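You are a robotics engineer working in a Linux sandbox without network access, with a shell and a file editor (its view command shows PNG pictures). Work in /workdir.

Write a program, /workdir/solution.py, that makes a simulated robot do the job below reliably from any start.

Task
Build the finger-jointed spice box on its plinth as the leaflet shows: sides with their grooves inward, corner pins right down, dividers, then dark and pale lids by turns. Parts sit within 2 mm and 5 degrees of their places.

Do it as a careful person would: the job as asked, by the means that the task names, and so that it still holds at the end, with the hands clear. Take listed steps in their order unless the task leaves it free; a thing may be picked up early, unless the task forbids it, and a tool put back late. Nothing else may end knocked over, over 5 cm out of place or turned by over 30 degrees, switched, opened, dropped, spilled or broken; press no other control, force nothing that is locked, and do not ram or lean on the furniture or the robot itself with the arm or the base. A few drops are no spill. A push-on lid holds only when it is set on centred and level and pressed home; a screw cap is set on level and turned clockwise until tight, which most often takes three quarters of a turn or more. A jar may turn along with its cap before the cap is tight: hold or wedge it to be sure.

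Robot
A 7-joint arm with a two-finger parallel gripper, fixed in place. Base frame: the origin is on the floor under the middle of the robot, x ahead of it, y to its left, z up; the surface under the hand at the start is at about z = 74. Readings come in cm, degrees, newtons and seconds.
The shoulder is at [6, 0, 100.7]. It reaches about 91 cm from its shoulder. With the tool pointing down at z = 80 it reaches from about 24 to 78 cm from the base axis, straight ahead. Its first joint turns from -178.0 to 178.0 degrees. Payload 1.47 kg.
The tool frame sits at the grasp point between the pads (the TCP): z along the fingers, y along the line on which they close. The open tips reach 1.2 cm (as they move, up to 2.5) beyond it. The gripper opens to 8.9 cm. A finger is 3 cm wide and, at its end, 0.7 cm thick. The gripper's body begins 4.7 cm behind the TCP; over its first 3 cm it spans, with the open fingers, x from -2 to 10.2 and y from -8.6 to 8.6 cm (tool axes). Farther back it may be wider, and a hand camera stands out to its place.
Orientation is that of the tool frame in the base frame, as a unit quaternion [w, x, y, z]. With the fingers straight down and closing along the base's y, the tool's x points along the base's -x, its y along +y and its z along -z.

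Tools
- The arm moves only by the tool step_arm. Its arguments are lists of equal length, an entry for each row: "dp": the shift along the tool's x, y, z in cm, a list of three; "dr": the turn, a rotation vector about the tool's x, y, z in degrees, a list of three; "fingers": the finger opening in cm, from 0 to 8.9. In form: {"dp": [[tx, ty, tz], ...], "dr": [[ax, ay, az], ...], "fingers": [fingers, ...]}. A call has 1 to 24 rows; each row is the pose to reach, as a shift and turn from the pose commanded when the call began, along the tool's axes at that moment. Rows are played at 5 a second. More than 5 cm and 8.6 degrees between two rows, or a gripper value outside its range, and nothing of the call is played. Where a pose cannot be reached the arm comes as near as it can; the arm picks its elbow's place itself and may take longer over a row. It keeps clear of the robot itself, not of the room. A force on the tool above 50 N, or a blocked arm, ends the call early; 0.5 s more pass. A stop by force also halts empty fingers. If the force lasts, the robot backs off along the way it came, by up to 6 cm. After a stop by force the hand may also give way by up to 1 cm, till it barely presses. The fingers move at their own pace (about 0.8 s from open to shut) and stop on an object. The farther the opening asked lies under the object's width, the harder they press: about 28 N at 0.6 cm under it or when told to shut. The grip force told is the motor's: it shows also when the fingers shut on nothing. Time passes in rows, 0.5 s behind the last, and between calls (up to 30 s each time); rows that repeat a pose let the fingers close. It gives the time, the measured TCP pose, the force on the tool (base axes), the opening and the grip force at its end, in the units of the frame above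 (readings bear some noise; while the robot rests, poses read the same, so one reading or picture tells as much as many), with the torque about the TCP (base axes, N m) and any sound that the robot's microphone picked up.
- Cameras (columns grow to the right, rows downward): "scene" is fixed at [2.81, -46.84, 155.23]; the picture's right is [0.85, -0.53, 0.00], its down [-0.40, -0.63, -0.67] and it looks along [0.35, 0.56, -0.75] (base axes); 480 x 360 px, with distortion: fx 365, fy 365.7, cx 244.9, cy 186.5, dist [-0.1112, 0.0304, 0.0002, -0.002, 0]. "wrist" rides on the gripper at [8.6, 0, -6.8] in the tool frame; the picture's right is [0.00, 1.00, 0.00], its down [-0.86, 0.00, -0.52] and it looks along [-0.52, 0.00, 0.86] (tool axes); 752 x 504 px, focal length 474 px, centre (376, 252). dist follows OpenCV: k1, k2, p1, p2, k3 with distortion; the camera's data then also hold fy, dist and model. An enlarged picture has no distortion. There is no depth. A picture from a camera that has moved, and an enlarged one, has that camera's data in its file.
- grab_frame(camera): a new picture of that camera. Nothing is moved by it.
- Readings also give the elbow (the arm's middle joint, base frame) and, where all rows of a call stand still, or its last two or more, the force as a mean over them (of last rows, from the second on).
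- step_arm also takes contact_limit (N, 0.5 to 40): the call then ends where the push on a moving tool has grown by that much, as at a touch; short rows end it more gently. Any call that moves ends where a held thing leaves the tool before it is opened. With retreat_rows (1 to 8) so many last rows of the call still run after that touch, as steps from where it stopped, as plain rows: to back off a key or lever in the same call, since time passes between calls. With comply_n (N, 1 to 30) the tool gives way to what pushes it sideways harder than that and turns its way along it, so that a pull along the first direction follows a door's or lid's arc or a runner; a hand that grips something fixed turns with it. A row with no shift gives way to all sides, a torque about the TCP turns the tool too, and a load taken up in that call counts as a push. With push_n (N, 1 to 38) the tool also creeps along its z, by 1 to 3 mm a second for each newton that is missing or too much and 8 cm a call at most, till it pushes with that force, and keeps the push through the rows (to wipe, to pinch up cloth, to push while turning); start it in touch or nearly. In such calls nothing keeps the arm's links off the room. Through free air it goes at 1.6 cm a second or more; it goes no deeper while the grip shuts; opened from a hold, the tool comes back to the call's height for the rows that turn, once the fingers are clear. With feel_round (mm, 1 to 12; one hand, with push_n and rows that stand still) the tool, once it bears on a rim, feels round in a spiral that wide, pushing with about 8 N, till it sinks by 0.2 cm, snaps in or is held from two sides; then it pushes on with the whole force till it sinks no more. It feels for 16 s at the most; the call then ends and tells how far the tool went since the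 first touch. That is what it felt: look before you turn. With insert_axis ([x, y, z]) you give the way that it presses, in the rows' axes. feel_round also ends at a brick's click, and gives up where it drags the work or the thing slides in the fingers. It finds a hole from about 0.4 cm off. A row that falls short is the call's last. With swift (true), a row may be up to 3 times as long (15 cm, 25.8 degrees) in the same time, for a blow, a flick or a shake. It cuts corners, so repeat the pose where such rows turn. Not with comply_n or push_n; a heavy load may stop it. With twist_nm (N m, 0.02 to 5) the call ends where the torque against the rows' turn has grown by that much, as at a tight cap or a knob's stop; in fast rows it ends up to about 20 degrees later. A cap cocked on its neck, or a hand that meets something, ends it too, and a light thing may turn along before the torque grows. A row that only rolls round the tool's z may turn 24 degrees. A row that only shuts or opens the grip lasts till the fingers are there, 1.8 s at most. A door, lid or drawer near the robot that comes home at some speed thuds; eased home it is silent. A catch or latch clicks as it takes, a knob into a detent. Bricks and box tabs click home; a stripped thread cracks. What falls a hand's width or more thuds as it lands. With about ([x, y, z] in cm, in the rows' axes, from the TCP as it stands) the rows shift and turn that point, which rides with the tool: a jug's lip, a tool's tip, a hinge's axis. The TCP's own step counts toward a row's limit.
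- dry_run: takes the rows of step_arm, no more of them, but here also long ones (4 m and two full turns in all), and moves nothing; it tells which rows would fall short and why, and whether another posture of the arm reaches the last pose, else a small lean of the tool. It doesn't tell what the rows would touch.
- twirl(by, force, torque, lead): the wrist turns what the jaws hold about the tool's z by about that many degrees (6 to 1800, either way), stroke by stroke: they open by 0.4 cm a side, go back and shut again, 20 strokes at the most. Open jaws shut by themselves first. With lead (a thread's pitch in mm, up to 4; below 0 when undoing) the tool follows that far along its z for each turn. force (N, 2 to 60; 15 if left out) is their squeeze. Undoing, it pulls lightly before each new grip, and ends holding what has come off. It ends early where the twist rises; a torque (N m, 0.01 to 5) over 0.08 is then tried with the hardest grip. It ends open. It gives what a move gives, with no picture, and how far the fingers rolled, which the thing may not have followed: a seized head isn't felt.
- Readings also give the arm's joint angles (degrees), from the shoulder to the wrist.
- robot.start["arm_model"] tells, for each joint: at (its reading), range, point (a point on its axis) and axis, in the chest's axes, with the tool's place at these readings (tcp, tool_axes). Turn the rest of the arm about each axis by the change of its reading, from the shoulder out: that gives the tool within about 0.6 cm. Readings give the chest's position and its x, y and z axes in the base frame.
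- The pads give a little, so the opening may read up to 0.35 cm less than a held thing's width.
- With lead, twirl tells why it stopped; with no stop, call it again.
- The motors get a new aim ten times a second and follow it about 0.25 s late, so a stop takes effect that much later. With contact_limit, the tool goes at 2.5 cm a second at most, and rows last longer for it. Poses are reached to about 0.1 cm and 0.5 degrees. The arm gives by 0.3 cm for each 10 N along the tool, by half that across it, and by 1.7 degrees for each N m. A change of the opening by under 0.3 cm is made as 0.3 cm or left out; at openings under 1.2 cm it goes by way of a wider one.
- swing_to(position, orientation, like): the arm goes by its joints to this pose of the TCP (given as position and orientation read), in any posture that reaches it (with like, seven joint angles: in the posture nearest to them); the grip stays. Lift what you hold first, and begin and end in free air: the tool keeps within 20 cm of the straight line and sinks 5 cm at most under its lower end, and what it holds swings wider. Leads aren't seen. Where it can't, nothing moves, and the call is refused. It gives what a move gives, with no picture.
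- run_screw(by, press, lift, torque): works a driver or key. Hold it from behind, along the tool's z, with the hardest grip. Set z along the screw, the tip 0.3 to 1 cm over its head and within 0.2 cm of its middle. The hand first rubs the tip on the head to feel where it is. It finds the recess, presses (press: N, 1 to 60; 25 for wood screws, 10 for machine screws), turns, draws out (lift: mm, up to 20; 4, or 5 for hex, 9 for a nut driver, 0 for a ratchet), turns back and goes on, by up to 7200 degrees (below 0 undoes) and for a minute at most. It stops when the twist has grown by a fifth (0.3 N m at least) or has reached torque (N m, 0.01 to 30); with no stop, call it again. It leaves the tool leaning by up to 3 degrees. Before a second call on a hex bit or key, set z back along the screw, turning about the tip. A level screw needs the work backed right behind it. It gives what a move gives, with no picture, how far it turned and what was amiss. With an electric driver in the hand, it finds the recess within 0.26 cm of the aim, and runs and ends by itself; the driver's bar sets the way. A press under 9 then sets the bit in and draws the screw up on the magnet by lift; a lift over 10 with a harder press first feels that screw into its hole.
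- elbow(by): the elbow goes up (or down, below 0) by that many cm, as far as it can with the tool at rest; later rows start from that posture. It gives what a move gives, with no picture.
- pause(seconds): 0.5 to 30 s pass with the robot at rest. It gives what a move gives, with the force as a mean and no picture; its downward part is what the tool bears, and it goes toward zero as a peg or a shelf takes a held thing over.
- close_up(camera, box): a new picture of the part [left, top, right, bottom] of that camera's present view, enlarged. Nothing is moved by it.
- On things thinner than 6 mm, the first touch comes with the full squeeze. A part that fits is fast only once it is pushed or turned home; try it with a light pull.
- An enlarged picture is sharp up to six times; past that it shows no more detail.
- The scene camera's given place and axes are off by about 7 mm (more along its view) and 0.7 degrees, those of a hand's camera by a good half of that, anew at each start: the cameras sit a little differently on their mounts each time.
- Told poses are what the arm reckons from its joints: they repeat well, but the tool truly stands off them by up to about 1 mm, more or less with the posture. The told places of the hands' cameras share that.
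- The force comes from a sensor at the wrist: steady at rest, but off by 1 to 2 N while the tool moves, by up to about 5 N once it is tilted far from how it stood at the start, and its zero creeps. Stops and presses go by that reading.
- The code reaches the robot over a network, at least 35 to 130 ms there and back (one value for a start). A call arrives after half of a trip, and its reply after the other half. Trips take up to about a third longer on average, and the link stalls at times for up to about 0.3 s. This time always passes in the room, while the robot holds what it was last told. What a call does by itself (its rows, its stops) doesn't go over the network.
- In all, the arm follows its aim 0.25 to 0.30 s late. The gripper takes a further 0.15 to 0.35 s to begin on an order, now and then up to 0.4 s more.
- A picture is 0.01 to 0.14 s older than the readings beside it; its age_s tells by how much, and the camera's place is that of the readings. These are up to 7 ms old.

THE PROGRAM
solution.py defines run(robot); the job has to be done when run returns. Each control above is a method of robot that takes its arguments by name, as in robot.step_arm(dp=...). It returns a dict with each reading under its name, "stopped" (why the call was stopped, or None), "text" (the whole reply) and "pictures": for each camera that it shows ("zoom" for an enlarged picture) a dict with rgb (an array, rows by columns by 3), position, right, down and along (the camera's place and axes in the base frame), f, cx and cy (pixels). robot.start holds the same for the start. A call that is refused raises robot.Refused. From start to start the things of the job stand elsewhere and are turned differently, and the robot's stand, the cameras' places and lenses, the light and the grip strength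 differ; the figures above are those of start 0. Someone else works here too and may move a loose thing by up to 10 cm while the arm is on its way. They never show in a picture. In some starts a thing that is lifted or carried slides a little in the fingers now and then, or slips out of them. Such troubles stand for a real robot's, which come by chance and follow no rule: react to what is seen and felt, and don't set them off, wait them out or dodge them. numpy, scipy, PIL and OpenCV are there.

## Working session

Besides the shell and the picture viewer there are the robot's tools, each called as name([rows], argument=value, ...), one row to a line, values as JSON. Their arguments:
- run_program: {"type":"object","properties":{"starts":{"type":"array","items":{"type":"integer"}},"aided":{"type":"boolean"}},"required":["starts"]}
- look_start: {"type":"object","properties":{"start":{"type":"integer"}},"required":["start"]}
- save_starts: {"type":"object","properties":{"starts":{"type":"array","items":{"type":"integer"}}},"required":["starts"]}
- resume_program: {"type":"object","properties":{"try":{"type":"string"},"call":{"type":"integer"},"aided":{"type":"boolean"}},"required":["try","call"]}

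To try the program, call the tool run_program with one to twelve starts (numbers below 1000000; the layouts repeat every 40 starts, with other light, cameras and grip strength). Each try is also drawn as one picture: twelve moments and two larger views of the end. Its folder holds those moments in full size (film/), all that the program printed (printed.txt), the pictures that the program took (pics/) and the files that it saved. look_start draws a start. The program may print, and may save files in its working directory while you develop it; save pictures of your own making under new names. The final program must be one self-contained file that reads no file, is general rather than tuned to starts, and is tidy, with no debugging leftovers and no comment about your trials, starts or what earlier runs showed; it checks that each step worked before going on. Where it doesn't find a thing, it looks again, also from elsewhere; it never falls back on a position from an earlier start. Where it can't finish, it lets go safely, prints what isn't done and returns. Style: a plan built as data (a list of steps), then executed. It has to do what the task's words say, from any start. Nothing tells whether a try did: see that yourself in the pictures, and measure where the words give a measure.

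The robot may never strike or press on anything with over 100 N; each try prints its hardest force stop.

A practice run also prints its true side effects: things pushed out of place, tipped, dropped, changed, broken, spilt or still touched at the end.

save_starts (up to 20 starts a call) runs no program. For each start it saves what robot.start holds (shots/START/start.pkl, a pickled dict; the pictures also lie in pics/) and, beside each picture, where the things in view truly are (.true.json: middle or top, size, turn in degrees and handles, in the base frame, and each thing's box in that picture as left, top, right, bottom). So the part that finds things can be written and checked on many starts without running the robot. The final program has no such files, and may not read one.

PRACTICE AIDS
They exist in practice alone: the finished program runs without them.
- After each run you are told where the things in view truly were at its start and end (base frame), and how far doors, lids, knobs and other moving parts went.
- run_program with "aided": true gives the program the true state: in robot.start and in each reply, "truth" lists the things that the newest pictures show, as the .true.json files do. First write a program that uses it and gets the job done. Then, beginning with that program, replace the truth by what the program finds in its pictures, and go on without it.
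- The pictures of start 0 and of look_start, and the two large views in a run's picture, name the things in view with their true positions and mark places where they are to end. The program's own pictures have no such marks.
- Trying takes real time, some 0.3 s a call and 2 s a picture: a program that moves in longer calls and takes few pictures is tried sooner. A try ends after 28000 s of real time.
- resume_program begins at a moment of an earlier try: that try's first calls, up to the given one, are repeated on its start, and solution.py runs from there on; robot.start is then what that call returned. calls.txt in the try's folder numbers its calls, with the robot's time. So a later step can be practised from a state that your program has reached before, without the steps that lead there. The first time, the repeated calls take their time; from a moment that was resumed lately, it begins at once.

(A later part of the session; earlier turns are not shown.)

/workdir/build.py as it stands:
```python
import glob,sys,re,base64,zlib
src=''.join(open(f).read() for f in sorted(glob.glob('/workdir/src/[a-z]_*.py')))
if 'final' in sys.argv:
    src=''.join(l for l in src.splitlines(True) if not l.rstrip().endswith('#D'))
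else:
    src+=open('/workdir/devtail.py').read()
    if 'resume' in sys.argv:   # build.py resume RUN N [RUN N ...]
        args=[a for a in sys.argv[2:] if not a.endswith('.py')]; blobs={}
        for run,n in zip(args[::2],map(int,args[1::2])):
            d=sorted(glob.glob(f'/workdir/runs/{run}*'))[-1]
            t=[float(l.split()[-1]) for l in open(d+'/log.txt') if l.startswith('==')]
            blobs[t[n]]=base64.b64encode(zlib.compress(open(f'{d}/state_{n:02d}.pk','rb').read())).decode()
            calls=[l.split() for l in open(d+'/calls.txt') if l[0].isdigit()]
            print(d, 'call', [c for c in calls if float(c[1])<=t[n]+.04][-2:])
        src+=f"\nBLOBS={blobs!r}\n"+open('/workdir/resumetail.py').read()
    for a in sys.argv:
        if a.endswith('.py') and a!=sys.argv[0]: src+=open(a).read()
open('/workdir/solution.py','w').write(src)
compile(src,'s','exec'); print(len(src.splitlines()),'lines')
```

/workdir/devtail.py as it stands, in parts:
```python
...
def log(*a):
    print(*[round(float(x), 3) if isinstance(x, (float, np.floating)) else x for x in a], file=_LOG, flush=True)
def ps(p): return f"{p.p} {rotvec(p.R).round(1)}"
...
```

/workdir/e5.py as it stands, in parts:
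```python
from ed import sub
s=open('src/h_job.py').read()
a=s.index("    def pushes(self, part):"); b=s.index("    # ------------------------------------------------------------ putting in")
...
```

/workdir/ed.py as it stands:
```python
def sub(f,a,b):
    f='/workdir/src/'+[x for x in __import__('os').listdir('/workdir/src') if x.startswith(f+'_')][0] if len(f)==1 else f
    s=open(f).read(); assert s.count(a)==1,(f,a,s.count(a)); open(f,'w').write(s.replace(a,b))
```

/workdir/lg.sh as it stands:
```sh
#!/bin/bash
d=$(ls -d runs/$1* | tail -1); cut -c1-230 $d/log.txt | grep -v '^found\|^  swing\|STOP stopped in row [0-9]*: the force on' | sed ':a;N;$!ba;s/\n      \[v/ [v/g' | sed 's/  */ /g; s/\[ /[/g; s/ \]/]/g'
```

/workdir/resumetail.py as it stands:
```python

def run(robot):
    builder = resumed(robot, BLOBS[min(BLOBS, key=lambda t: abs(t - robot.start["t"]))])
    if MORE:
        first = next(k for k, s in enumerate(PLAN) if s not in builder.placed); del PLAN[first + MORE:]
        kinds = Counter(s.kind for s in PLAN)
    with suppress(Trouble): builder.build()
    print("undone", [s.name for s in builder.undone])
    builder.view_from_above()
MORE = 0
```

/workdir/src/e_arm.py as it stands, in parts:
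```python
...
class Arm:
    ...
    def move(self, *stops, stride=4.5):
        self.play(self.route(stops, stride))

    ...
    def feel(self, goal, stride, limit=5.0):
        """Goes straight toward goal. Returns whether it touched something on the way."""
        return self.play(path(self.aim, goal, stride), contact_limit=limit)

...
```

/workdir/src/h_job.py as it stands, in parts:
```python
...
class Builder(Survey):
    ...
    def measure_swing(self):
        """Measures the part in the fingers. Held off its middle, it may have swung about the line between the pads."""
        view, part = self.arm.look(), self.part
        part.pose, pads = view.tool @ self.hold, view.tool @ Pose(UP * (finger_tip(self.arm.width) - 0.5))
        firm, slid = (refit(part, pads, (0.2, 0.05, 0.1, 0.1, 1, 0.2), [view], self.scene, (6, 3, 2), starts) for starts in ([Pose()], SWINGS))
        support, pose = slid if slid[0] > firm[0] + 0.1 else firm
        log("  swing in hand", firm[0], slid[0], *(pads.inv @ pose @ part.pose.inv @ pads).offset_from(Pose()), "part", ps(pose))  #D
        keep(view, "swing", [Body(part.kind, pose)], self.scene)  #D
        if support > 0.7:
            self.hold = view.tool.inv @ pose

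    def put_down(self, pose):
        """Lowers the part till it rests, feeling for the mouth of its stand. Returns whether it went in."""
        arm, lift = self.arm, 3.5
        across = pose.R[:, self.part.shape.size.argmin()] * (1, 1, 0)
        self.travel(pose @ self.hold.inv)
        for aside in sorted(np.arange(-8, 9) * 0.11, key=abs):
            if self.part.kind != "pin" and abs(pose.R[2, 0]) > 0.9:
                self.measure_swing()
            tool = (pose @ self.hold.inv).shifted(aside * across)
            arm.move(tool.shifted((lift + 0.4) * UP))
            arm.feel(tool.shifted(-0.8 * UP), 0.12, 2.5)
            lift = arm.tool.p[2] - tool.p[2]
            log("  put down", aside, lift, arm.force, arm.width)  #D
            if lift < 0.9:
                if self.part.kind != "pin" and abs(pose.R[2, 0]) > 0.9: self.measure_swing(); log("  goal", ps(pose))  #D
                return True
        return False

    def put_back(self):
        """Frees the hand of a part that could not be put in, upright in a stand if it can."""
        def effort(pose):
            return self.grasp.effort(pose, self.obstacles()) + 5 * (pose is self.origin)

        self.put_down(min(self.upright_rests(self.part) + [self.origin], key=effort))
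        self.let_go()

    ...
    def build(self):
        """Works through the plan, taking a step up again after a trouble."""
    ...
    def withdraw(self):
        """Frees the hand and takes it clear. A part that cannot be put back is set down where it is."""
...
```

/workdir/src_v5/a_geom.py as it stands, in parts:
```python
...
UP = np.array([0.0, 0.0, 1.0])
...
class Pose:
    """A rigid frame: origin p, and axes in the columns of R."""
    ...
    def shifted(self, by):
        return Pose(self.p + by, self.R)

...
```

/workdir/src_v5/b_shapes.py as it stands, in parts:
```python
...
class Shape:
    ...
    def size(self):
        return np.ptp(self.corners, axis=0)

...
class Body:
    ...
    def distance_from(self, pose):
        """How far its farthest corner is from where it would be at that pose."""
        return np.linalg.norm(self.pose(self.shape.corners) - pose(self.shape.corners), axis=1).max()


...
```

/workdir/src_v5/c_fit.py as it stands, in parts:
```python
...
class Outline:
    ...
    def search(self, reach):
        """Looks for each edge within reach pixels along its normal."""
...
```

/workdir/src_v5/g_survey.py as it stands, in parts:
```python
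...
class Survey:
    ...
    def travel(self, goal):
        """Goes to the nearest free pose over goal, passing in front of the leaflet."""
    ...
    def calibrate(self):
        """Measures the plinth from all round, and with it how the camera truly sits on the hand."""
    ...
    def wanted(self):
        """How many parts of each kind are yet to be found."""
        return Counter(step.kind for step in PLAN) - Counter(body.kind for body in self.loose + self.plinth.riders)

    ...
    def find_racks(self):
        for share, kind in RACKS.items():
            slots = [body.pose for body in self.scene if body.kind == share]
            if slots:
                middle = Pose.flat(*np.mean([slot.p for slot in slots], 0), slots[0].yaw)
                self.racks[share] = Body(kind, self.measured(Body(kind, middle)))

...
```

View /workdir/runs/042_start99/film.png

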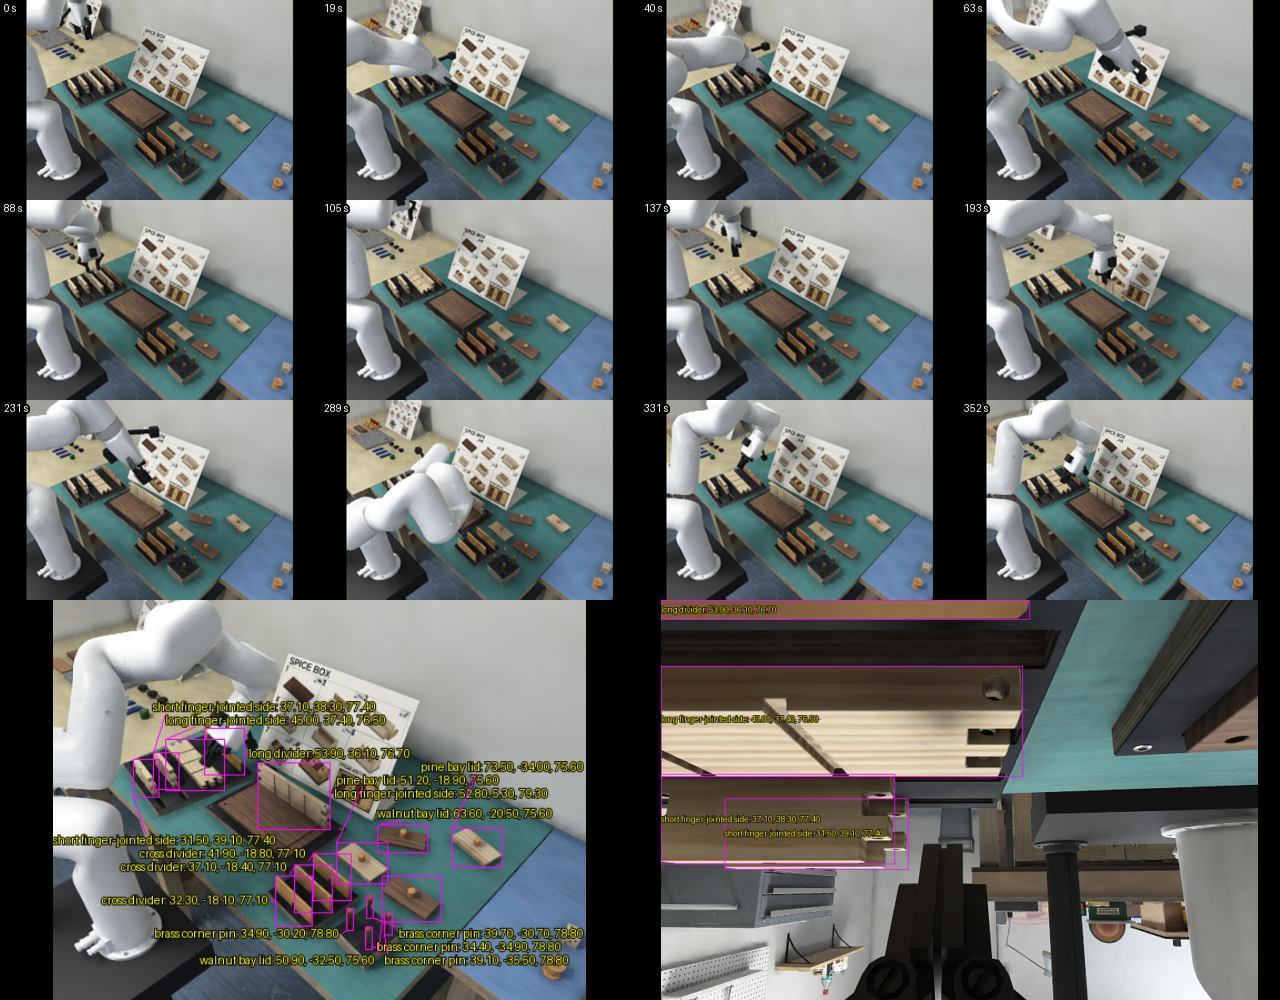

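```bash
cd /workdir; cat > ft2.py <<'EOF'

def run(robot):
    b = Builder(robot); b.arm.opening = WIDE_OPEN; b.arm.move(b.arm.aim.shifted(3 * UP))
    b.calibrate()
    SEARCH_PLACES[:] = SEARCH_PLACES[:1] + SEARCH_PLACES[4:5]
    b.search(["long side"]); b.find_racks()
    log("loose", [(p.kind, ps(p.pose)) for p in b.loose], b.wanted())
    if len(b.stands["long side"]) < 2:
        s = b.stands["long side"][0]; sh = min(b.stands["short side"], key=lambda t: math.dist(t.pose.p, s.pose.p))
        b.stands["long side"].append(Body(s.kind, Pose((s.pose.p + sh.pose.p) / 2, s.pose.R), s.shape)); b.racks.clear(); b.find_racks()
    del PLAN[2:]
    n = [0]; adv = Builder.advance
    def advance(self, step):
        n[0] += 1
        if n[0] > 6: raise SystemError
        adv(self, step)
    Builder.advance = advance
    with suppress(Trouble, SystemError): b.build()
    print("undone", [s.name for s in b.undone]); b.withdraw()
EOF
grep -n "class Body" -A32 src/b_shapes.py src/a_geom.py | head -60; grep -n "def sightings" -A45 src/d_find.py; python3 build.py ft2.py
```

```text
src/b_shapes.py:203:class Body:
src/b_shapes.py-204-    kind: str
src/b_shapes.py-205-    pose: Pose
src/b_shapes.py-206-    shape: Shape = None
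src/b_shapes.py-207-    riders: list = field(default_factory=list)      # the bodies that move with it
src/b_shapes.py-208-    stand: "Body" = None                            # where a part stood at first
src/b_shapes.py-209-
src/b_shapes.py-210-    def __post_init__(self):
src/b_shapes.py-211-        self.shape = self.shape or SHAPES[self.kind]
src/b_shapes.py-212-
src/b_shapes.py-213-    def put(self, pose):
src/b_shapes.py-214-        for rider in self.riders:
src/b_shapes.py-215-            rider.pose = pose @ self.pose.inv @ rider.pose
src/b_shapes.py-216-        self.pose = pose
src/b_shapes.py-217-
src/b_shapes.py-218-    @property
src/b_shapes.py-219-    def middle(self):
src/b_shapes.py-220-        return self.pose(self.shape.middle)
src/b_shapes.py-221-
src/b_shapes.py-222-    def distance_from(self, pose):
src/b_shapes.py-223-        """How far its farthest corner is from where it would be at that pose."""
src/b_shapes.py-224-        return np.linalg.norm(self.pose(self.shape.corners) - pose(self.shape.corners), axis=1).max()
src/b_shapes.py-225-
src/b_shapes.py-226-
src/b_shapes.py-227-def clearance(points, bodies):
src/b_shapes.py-228-    """The least distance from the points to the bodies, if that is small; below zero inside them."""
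src/b_shapes.py-229-    least = 9.0
src/b_shapes.py-230-    for body in bodies:
src/b_shapes.py-231-        local = (points - body.pose.p) @ body.pose.R
src/b_shapes.py-232-        local = local[(np.abs(local - body.shape.middle) < body.shape.size / 2 + 3).all(1), None]
src/b_shapes.py-233-        if len(local):
src/b_shapes.py-234-            outside = np.maximum(body.shape.boxes[:, 0] - local, local - body.shape.boxes[:, 1])
src/b_shapes.py-235-            least = (np.linalg.norm(np.maximum(outside, 0), axis=2) + np.minimum(outside.max(2), 0)).min(initial=least)
71:def sightings(kind, view, bench, known, count):
72-    """Up to count things of this kind that the view shows whole, apart from the known ones."""
73-    found, eye = [], view.camera.p
74-    for look in LOOKS[kind]:
75-        for pose in spot(view, bench + look.top, look.patches, np.arange(0, 180, look.turn_step), 16):
76-            if len(found) == count:
77-                break
78-            probes = pose([(x, y, 0) for x in (-0.7, 0, 0.7) for y in (-0.8, -0.4, 0, 0.4, 0.8)])
79-            if cast(eye, probes, list(known) + found)[0].min() < np.linalg.norm(pose.p - eye) + 1.5:
80-                continue
81-            tries = {}
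82-            for aside in (0.0, -0.6, 0.6):
83-                body = Body(kind, pose @ Pose((0, aside, 0)) @ look.below)
84-                body.stand = Body(look.stand, body.pose)
85-                body.riders = [body.stand]
86-                tries[body] = fit({body: (1, 1, 0.1 if known else 1, 0, 0, 3)}, [view], known, (9, 5, 3, 2))[body]
87-                body.riders = []
88-            body = max(tries, key=tries.get)
89-            corners = body.pose(body.shape.corners * (0.85, 0.85, 1))
90-            whole = view.shows(view.project(corners)).all() and (not known or np.isinf(cast(eye, corners, [view.hand])[0]).all())
91-            if whole and tries[body] > PROOF.get(kind, 0.78):
92-                found.append(body)
93-    return found
94-
95-
96-def rack_pose(rack, view, scene):
97-    """Where a view shows a rack that may have slid. Parts may cover it, so it is known by the gap that it leaves in the mat."""
98-    length, width, _ = rack.shape.size
99-    rim = (length + 2) * (width + 2) - length * width
100-    gap = [("mat", length + 2, width + 2, 1 + length * width / rim, 0), ("mat", length, width, -2 * length * width / rim, 0)]
101-    for top in spot(view, rack.pose.p[2] + 1.4, gap, rack.pose.yaw + np.arange(-30, 31), 5):
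102-        if math.dist(top.p, rack.pose.p) < 11:
103-            hint = Body(rack.kind, top.shifted(-1.4 * UP))
104-            support, pose = refit(hint, hint.pose, (0.2, 0.2, 0, 0, 0, 1), [view], scene, (3, 2, 2))
105-            log("  rack", rack.kind, round(support, 2), *pose.offset_from(rack.pose), *pose.offset_from(hint.pose))  #D
106-            return pose if support > 0.5 else rack.pose
107-    return rack.pose
108-
109-
110-def face_grooves(side, view):
111-    """Turns the model of a side about if its grooves, which show as dark notches, are on the other face."""
112-    grooves = CROSSINGS if side.kind == "long side" else (0.0,)
113-    top = HEIGHT if side.pose.R[2, 2] > 0 else 0.0
114-    pixels = view.project(side.pose([[(x, y, top) for x in grooves] for y in (0.5, -0.5)]))
115-    front, back = view.colours(pixels).sum(2)[:, view.shows(pixels).all(0)]
116-    if front.sum() > back.sum():
1965 lines
```

```bash
cd /workdir; python3 - <<'EOF'
s=open('ft2.py').read()
s=s.replace('''    b.search(["long side"]); b.find_racks()''','''    PLAN[:] = PLAN[:4] + [PLAN[8]]
    b.search(["long side"]); b.find_racks()''')
open('ft2.py','w').write(s)
EOF
python3 build.py ft2.py
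```

```text
1966 lines
```

resume_program(try="038_start99", call=62)

```text
start 99: the program ran to its end; ended at 512 s after 215 calls; force stops 0; side effects: none; picture: runs/043_start99/film.png
truly, at the start (base frame, cm): long finger-jointed side middle [43.2, 37.6, 77.4], turned 82.0 degrees; short finger-jointed side middle [31.9, 39.1, 77.4], turned 82.0 degrees; long finger-jointed side middle [48.9, 36.8, 77.4], turned 82.0 degrees; short finger-jointed side middle [37.6, 38.4, 77.4], turned 82.0 degrees; long divider middle [54.3, 36.1, 76.7], turned -98.0 degrees; cross divider middle [32.3, -18.1, 77.1], turned -94.0 degrees; cross divider middle [37.1, -18.4, 77.1], turned -94.0 degrees; cross divider middle [41.9, -18.8, 77.1], turned -94.0 degrees; brass corner pin middle [34.9, -30.2, 78.8], turned -96.0 degrees; brass corner pin middle [39.7, -30.7, 78.8], turned -96.0 degrees; brass corner pin middle [34.4, -34.9, 78.8], turned -96.0 degrees; brass corner pin middle [39.1, -35.5, 78.8], turned -96.0 degrees; walnut bay lid middle [63.6, -20.5, 75.6], turned -63.0 degrees; pine bay lid middle [51.2, -18.9, 75.6], turned -94.0 degrees; walnut bay lid middle [50.9, -32.5, 75.6], turned -88.0 degrees; pine bay lid middle [73.5, -34.0, 75.6], turned 77.0 degrees
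truly, at the end (base frame, cm): long finger-jointed side middle [40.8, 5.4, 79.3], turned -90.0 degrees; short finger-jointed side middle [32.2, 39.0, 77.4], turned 82.0 degrees; long finger-jointed side middle [52.7, 5.2, 79.3], turned 90.0 degrees; short finger-jointed side middle [37.8, 38.2, 77.4], turned 82.0 degrees; long divider middle [54.6, 35.8, 76.7], turned -98.0 degrees; cross divider middle [32.3, -18.1, 77.1], turned -94.0 degrees; cross divider middle [37.1, -18.4, 77.1], turned -94.0 degrees; cross divider middle [41.9, -18.8, 77.1], turned -94.0 degrees; brass corner pin middle [34.9, -30.2, 78.8], turned -96.0 degrees; brass corner pin middle [39.7, -30.7, 78.8], turned -96.0 degrees; brass corner pin middle [34.4, -34.9, 78.8], turned -96.0 degrees; brass corner pin middle [39.1, -35.5, 78.8], turned -96.0 degrees; walnut bay lid middle [63.6, -20.5, 75.6], turned -63.0 degrees; pine bay lid middle [51.2, -18.9, 75.6], turned -94.0 degrees; walnut bay lid middle [50.9, -32.5, 75.6], turned -88.0 degrees; pine bay lid middle [73.5, -34.0, 75.6], turned 77.0 degrees
undone []
```

```bash
cd /workdir; ./lg.sh 043_start99; grep -n "swing in hand\|put down\|  goal" runs/043_start99/log.txt
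```

```text
calibrated [46.74 5.3 76.19] [-0. 0. 89.9] [0.59 -0.03 -0.33] [-0.4 -0.3 0.1] 0.967 [v001] [v002] [v003]
 examine long side [45.07 37.25 73.89] [v004]
 identify [(0.9, 0.56), (0.9, 0.56), (0.9, 0.56), (0.9, 0.56)] [v005]
 rack rack 0.98 [-0.1 0.41 -0.] [-0. 0. -0.1] [0.03 0.04 -0.] [-0. 0. -0.1]
loose [('long side', '[49.46 36.78 74.33] [-0. -0. 82.2]'), ('short side', '[37.49 38.43 74.32] [-0. -0. 82.3]'), ('short side', '[31.87 39.19 74.36] [-0. -0. 82.1]'), ('long divider', '[54.26 36.12 74.34] [0. 0. 82.2]') [v006]
 rack rack 0.98 [-0.09 0.45 -0.] [-0. 0. -0.09] [0.03 0.03 -0.] [-0. 0. -0.09]
== far long side 220.1
 (state 0)
choice 0.6 True [49.46 36.78 74.33] [-0. -0. 82.2] grasp [-0. -0. 6.22] [180. -0. 0.] 1.4 goal [0. -5.9 0.] [0. -0. 0.]
 sight 0.8 [-0.02 -0.02 -0.04] [-0.05 0.06 -0.11] [v007]
 sight 0.75 [0.1 0.04 0.2] [0.04 -0.34 0.08] [v008]
 gripped 1.56 24.4 [-2.6 -0.3 1.] [v009]
 lined up [0. 0. 0.] [0. 0. 0.]
 hold 0.91 0.91 [0.01 -0.01 -0.09] [0. 0.15 -0.11]
 box [-0.01 -0.04] -0.017 [v010]
 hold 0.91 0.66 [-0. 0. -0.01] [0. -0.03 -0.04]
 box [0.01 -0.01] -0.012 [v011]
 hold 0.94 0.73 [0.01 0. 0.] [0. -0.03 -0.01]
 box [0. -0.] -0.003 [v012]
 ledge 0.028 [0. 0. 0.2] aim-tool [-0.04 -0. -0.03]
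 slid [0.7 -0.3 -0.3] [0.03 -0.02 0.11]
 inspect [-0.09 -0.04]0.9 [v013]
== near long side 278.6
 (state 1) [v014]
 rack rack 0.96 [-0.14 -0.32 -0.] [-0. -0. -0.26] [-0.02 -0.01 -0.] [-0. -0. -0.26]
 examine long side [45.61 37.14 73.89] [v015]
 identify [(0.93, 0.77), (0.93, 0.77), (0.93, 0.77), (0.93, 0.77), (0.67, 0.7)]
 level 0.93 0.927 0.324
 inspect [-0.07 -0.05]0.9 [v016]
choice 32.8 False [42.68 37.55 76.47] [72.9 63.3 63.3] grasp [-8.54 1.99 3.] [87.8 23.5 23.5] 6.0 goal [42.11 25.64 86.48] [-63.3 72.9 63.3]
 sight 0.99 [-0.03 -0.04 0.02] [0.06 -0. 0.] [v017]
 sight 0.95 [0.01 -0.03 0.01] [0.01 0.02 0.2] [v018]
 gripped 5.98 24.3 [-0.2 -0.4 0.] [v019] [v020]
 put down 0.0 1.448 [0.1 0.1 0.8] 5.98 [v021]
 put down -0.11 1.406 [0. -0.3 0.5] 5.98 [v022]
 put down 0.11 1.424 [-0.1 -0.2 0.4] 5.98 [v023]
 put down -0.22 1.363 [0. -0.3 0.2] 5.98 [v024]
 put down 0.22 1.426 [-0.2 -0.4 0.5] 5.98 [v025]
 put down -0.33 1.414 [-0.2 -0.6 0.3] 5.98 [v026]
 put down 0.33 1.452 [0. -0.6 0.1] 5.98 [v027]
 put down -0.44 0.054 [0. -0.4 0.1] 5.98 [v028]
 goal [42.11 25.64 86.48] [-63.3 72.9 63.3]
== near long side 405.9
 (state 2) [v029]
 rack rack 0.97 [0.04 -0.02 -0.] [-0. 0. -0.02] [-0.01 0.02 -0.] [-0. 0. -0.02]
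 examine long side [40.96 28.93 73.89] [v030]
 identify [(0.5, -1.86), (0.66, 0.18), (0.42, 0.15), (0.41, -1.86), (0.89, 0.17)]
 level 0.888 0.896 0.06
 inspect [-0.07 -0.04]0.9 [v031]
choice 9.3 True [41.75 25.66 86.48] [-63.2 73. 63.2] grasp [-0.74 0. 6.57] [169.1 -0. 61.6] 1.4 goal [0. 5.9 0.] [-0. -0. 180.]
 sight 0.64 [-0.02 -0.1 0.19] [-0.92 0.05 0.11] [v032]
 sight 0.63 [0.03 -0.09 0.01] [-0.88 -0.04 0.16] [v033]
 gripped 1.39 24.2 [0.3 0.1 -0.1] [v034]
 lined up [0. 0. 0.] [0. 0. 0.]
 hold 0.73 0.76 [0.02 -0.01 0.01] [-0. -0.05 -0.04]
 box [0.01 -0.05] -0.051 [v035]
 hold 0.77 0.77 [0.02 0. -0.01] [-0. 0.01 -0.01]
 box [-0.01 -0.05] -0.063 [v036]
 hold 0.99 0.86 [0.01 0. -0.01] [-0. -0.03 -0.01]
 box [-0.03 -0.02] 0.008 [v037]
 ledge -0.048 [-0.1 0. -0.1] aim-tool [0. -0. -0.03]
 slid [0. -0.4 0.5] [-0.06 -0.01 0.03]
 inspect [-0.08 -0.05]0.9 [0.09 0.11]0.9 [v038]
79:  swing in hand 0.766 0.77 [ 0.02 -0.01  0.01] [ 0.01 -0.35 -0.14] part [42.05 25.68 97.44] [-63.6  72.6  63.3]
82:  put down 0.0 1.448 [0.1 0.1 0.8] 5.98
83:  swing in hand 0.724 0.823 [ 0.06 -0.01 -0.04] [ 0.01  0.17 -0.1 ] part [41.99 25.71 87.83] [-63.2  72.8  63.5]
86:  put down -0.11 1.406 [ 0.  -0.3  0.5] 5.98
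87:  swing in hand 0.731 0.793 [-0.01 -0.   -0.01] [ 0.01  0.38 -0.07] part [42.08 25.71 87.84] [-63.1  73.2  63.8]
90:  put down 0.11 1.424 [-0.1 -0.2  0.4] 5.98
91:  swing in hand 0.734 0.843 [-0.05  0.06  0.11] [-0.04 -3.54  0.27] part [42.55 25.78 87.83] [-65.   70.1  60.7]
94:  put down -0.22 1.363 [ 0.  -0.3  0.2] 5.98
95:  swing in hand 0.734 0.81 [-0.03 -0.01 -0.  ] [-0.02  0.58  0.12] part [42.23 25.73 87.81] [-62.9  73.   63.7]
98:  put down 0.22 1.426 [-0.2 -0.4  0.5] 5.98
99:  swing in hand 0.767 0.787 [-0.02 -0.    0.  ] [-0.01  0.46  0.1 ] part [41.78 25.77 87.87] [-63.   73.2  63.6]
102:  put down -0.33 1.414 [-0.2 -0.6  0.3] 5.98
103:  swing in hand 0.811 0.811 [-0. -0. -0.] [-0.01  0.16  0.05] part [42.36 25.64 87.86] [-63.1  72.7  63.3]
106:  put down 0.33 1.452 [ 0.  -0.6  0.1] 5.98
107:  swing in hand 0.777 0.849 [-0.  0.  0.] [-0.    0.06  0.04] part [41.71 25.76 87.87] [-63.1  72.8  63.3]
110:  put down -0.44 0.054 [ 0.  -0.4  0.1] 5.98
111:  swing in hand 0.717 0.755 [-0.01 -0.   -0.  ] [ 0.   -0.08 -0.01] part [42.47 25.72 86.48] [-63.1  72.7  63.2]
113:  goal [42.11 25.64 86.48] [-63.3  72.9  63.3]
```

```bash
cd /workdir; cp -r src src_v6pre; python3 - <<'EOF'
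from ed import sub
sub('h', '''        if support > 0.7:
            self.hold = view.tool.inv @ pose
''', '''        if support > 0.7:
            part.pose, self.hold = pose, view.tool.inv @ pose
''')
s=open('src/h_job.py').read()
a=s.index('    def put_down(self, pose):'); b=s.index('    def put_back(self):')
s=s[:a]+'''    def put_down(self, pose):
        """Lowers the part till it rests, feeling for the mouth of its stand. Returns whether it went in."""
        arm, part, lift = self.arm, self.part, 3.5
        across = pose.R[:, part.shape.size.argmin()] * (1, 1, 0)
        may_swing = part.kind.endswith("side") and abs(pose.R[2, 0]) > 0.9
        self.travel(pose @ self.hold.inv)
        if may_swing:
            self.measure_swing()
        for aside in sorted(np.arange(-8, 9) * 0.11, key=abs):
            goal = pose.shifted(aside * across)
            tool = goal @ self.hold.inv
            arm.move(tool.shifted((lift + 0.4) * UP))
            arm.feel(tool.shifted(-0.8 * UP), 0.12, 2.5)
            lift = arm.tool.p[2] - tool.p[2]
            log("  put down", aside, lift, arm.force, arm.width)  #D
            if may_swing:
                self.measure_swing()
                if lift < 0.9 and part.distance_from(goal) > 1.5:       # it has swung aside instead of going in
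                    lift = 3.5
            if lift < 0.9:
                return True
        return False

'''+s[b:]
open('src/h_job.py','w').write(s)
EOF
python3 build.py final; grep -n "log(\|keep(\|keep_all\|dump(\|#D\|truth\|open(\|pickle" solution.py; python3 -m pyflakes solution.py 2>&1 | head; sed -n 1,30p solution.py; cp solution.py solution_v6.py
```

```text
1871 lines
347:        features, samples = np.log(colour) @ weights, np.log(expected.reshape(-1, 3)) @ weights
554:    inner, outer = (np.log(view.colours(pixels[:, None] + (radii + aside)[:, None, None] * arc) + 20) for aside in (-1.2, 1.2))
python3.13: No module named pyflakes
"""Builds the finger-jointed spice box: sides, corner pins, dividers and lids.

Every part is found by fitting a model of its edges to pictures of the hand camera, measured
again in the fingers, put in by feel and checked by sight. Lengths are in cm, angles in degrees.
"""
import itertools
import math
from collections import Counter
from contextlib import suppress
from dataclasses import dataclass, field
from functools import cache, cached_property

import cv2
import numpy as np
from scipy import ndimage
from scipy.spatial.transform import Rotation

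UP = np.array([0.0, 0.0, 1.0])


# ---------------------------------------------------------------- poses

def turn(rotvec):
    return Rotation.from_rotvec(rotvec, degrees=True).as_matrix()


def rotvec(matrix):
    return Rotation.from_matrix(matrix).as_rotvec(degrees=True)
```

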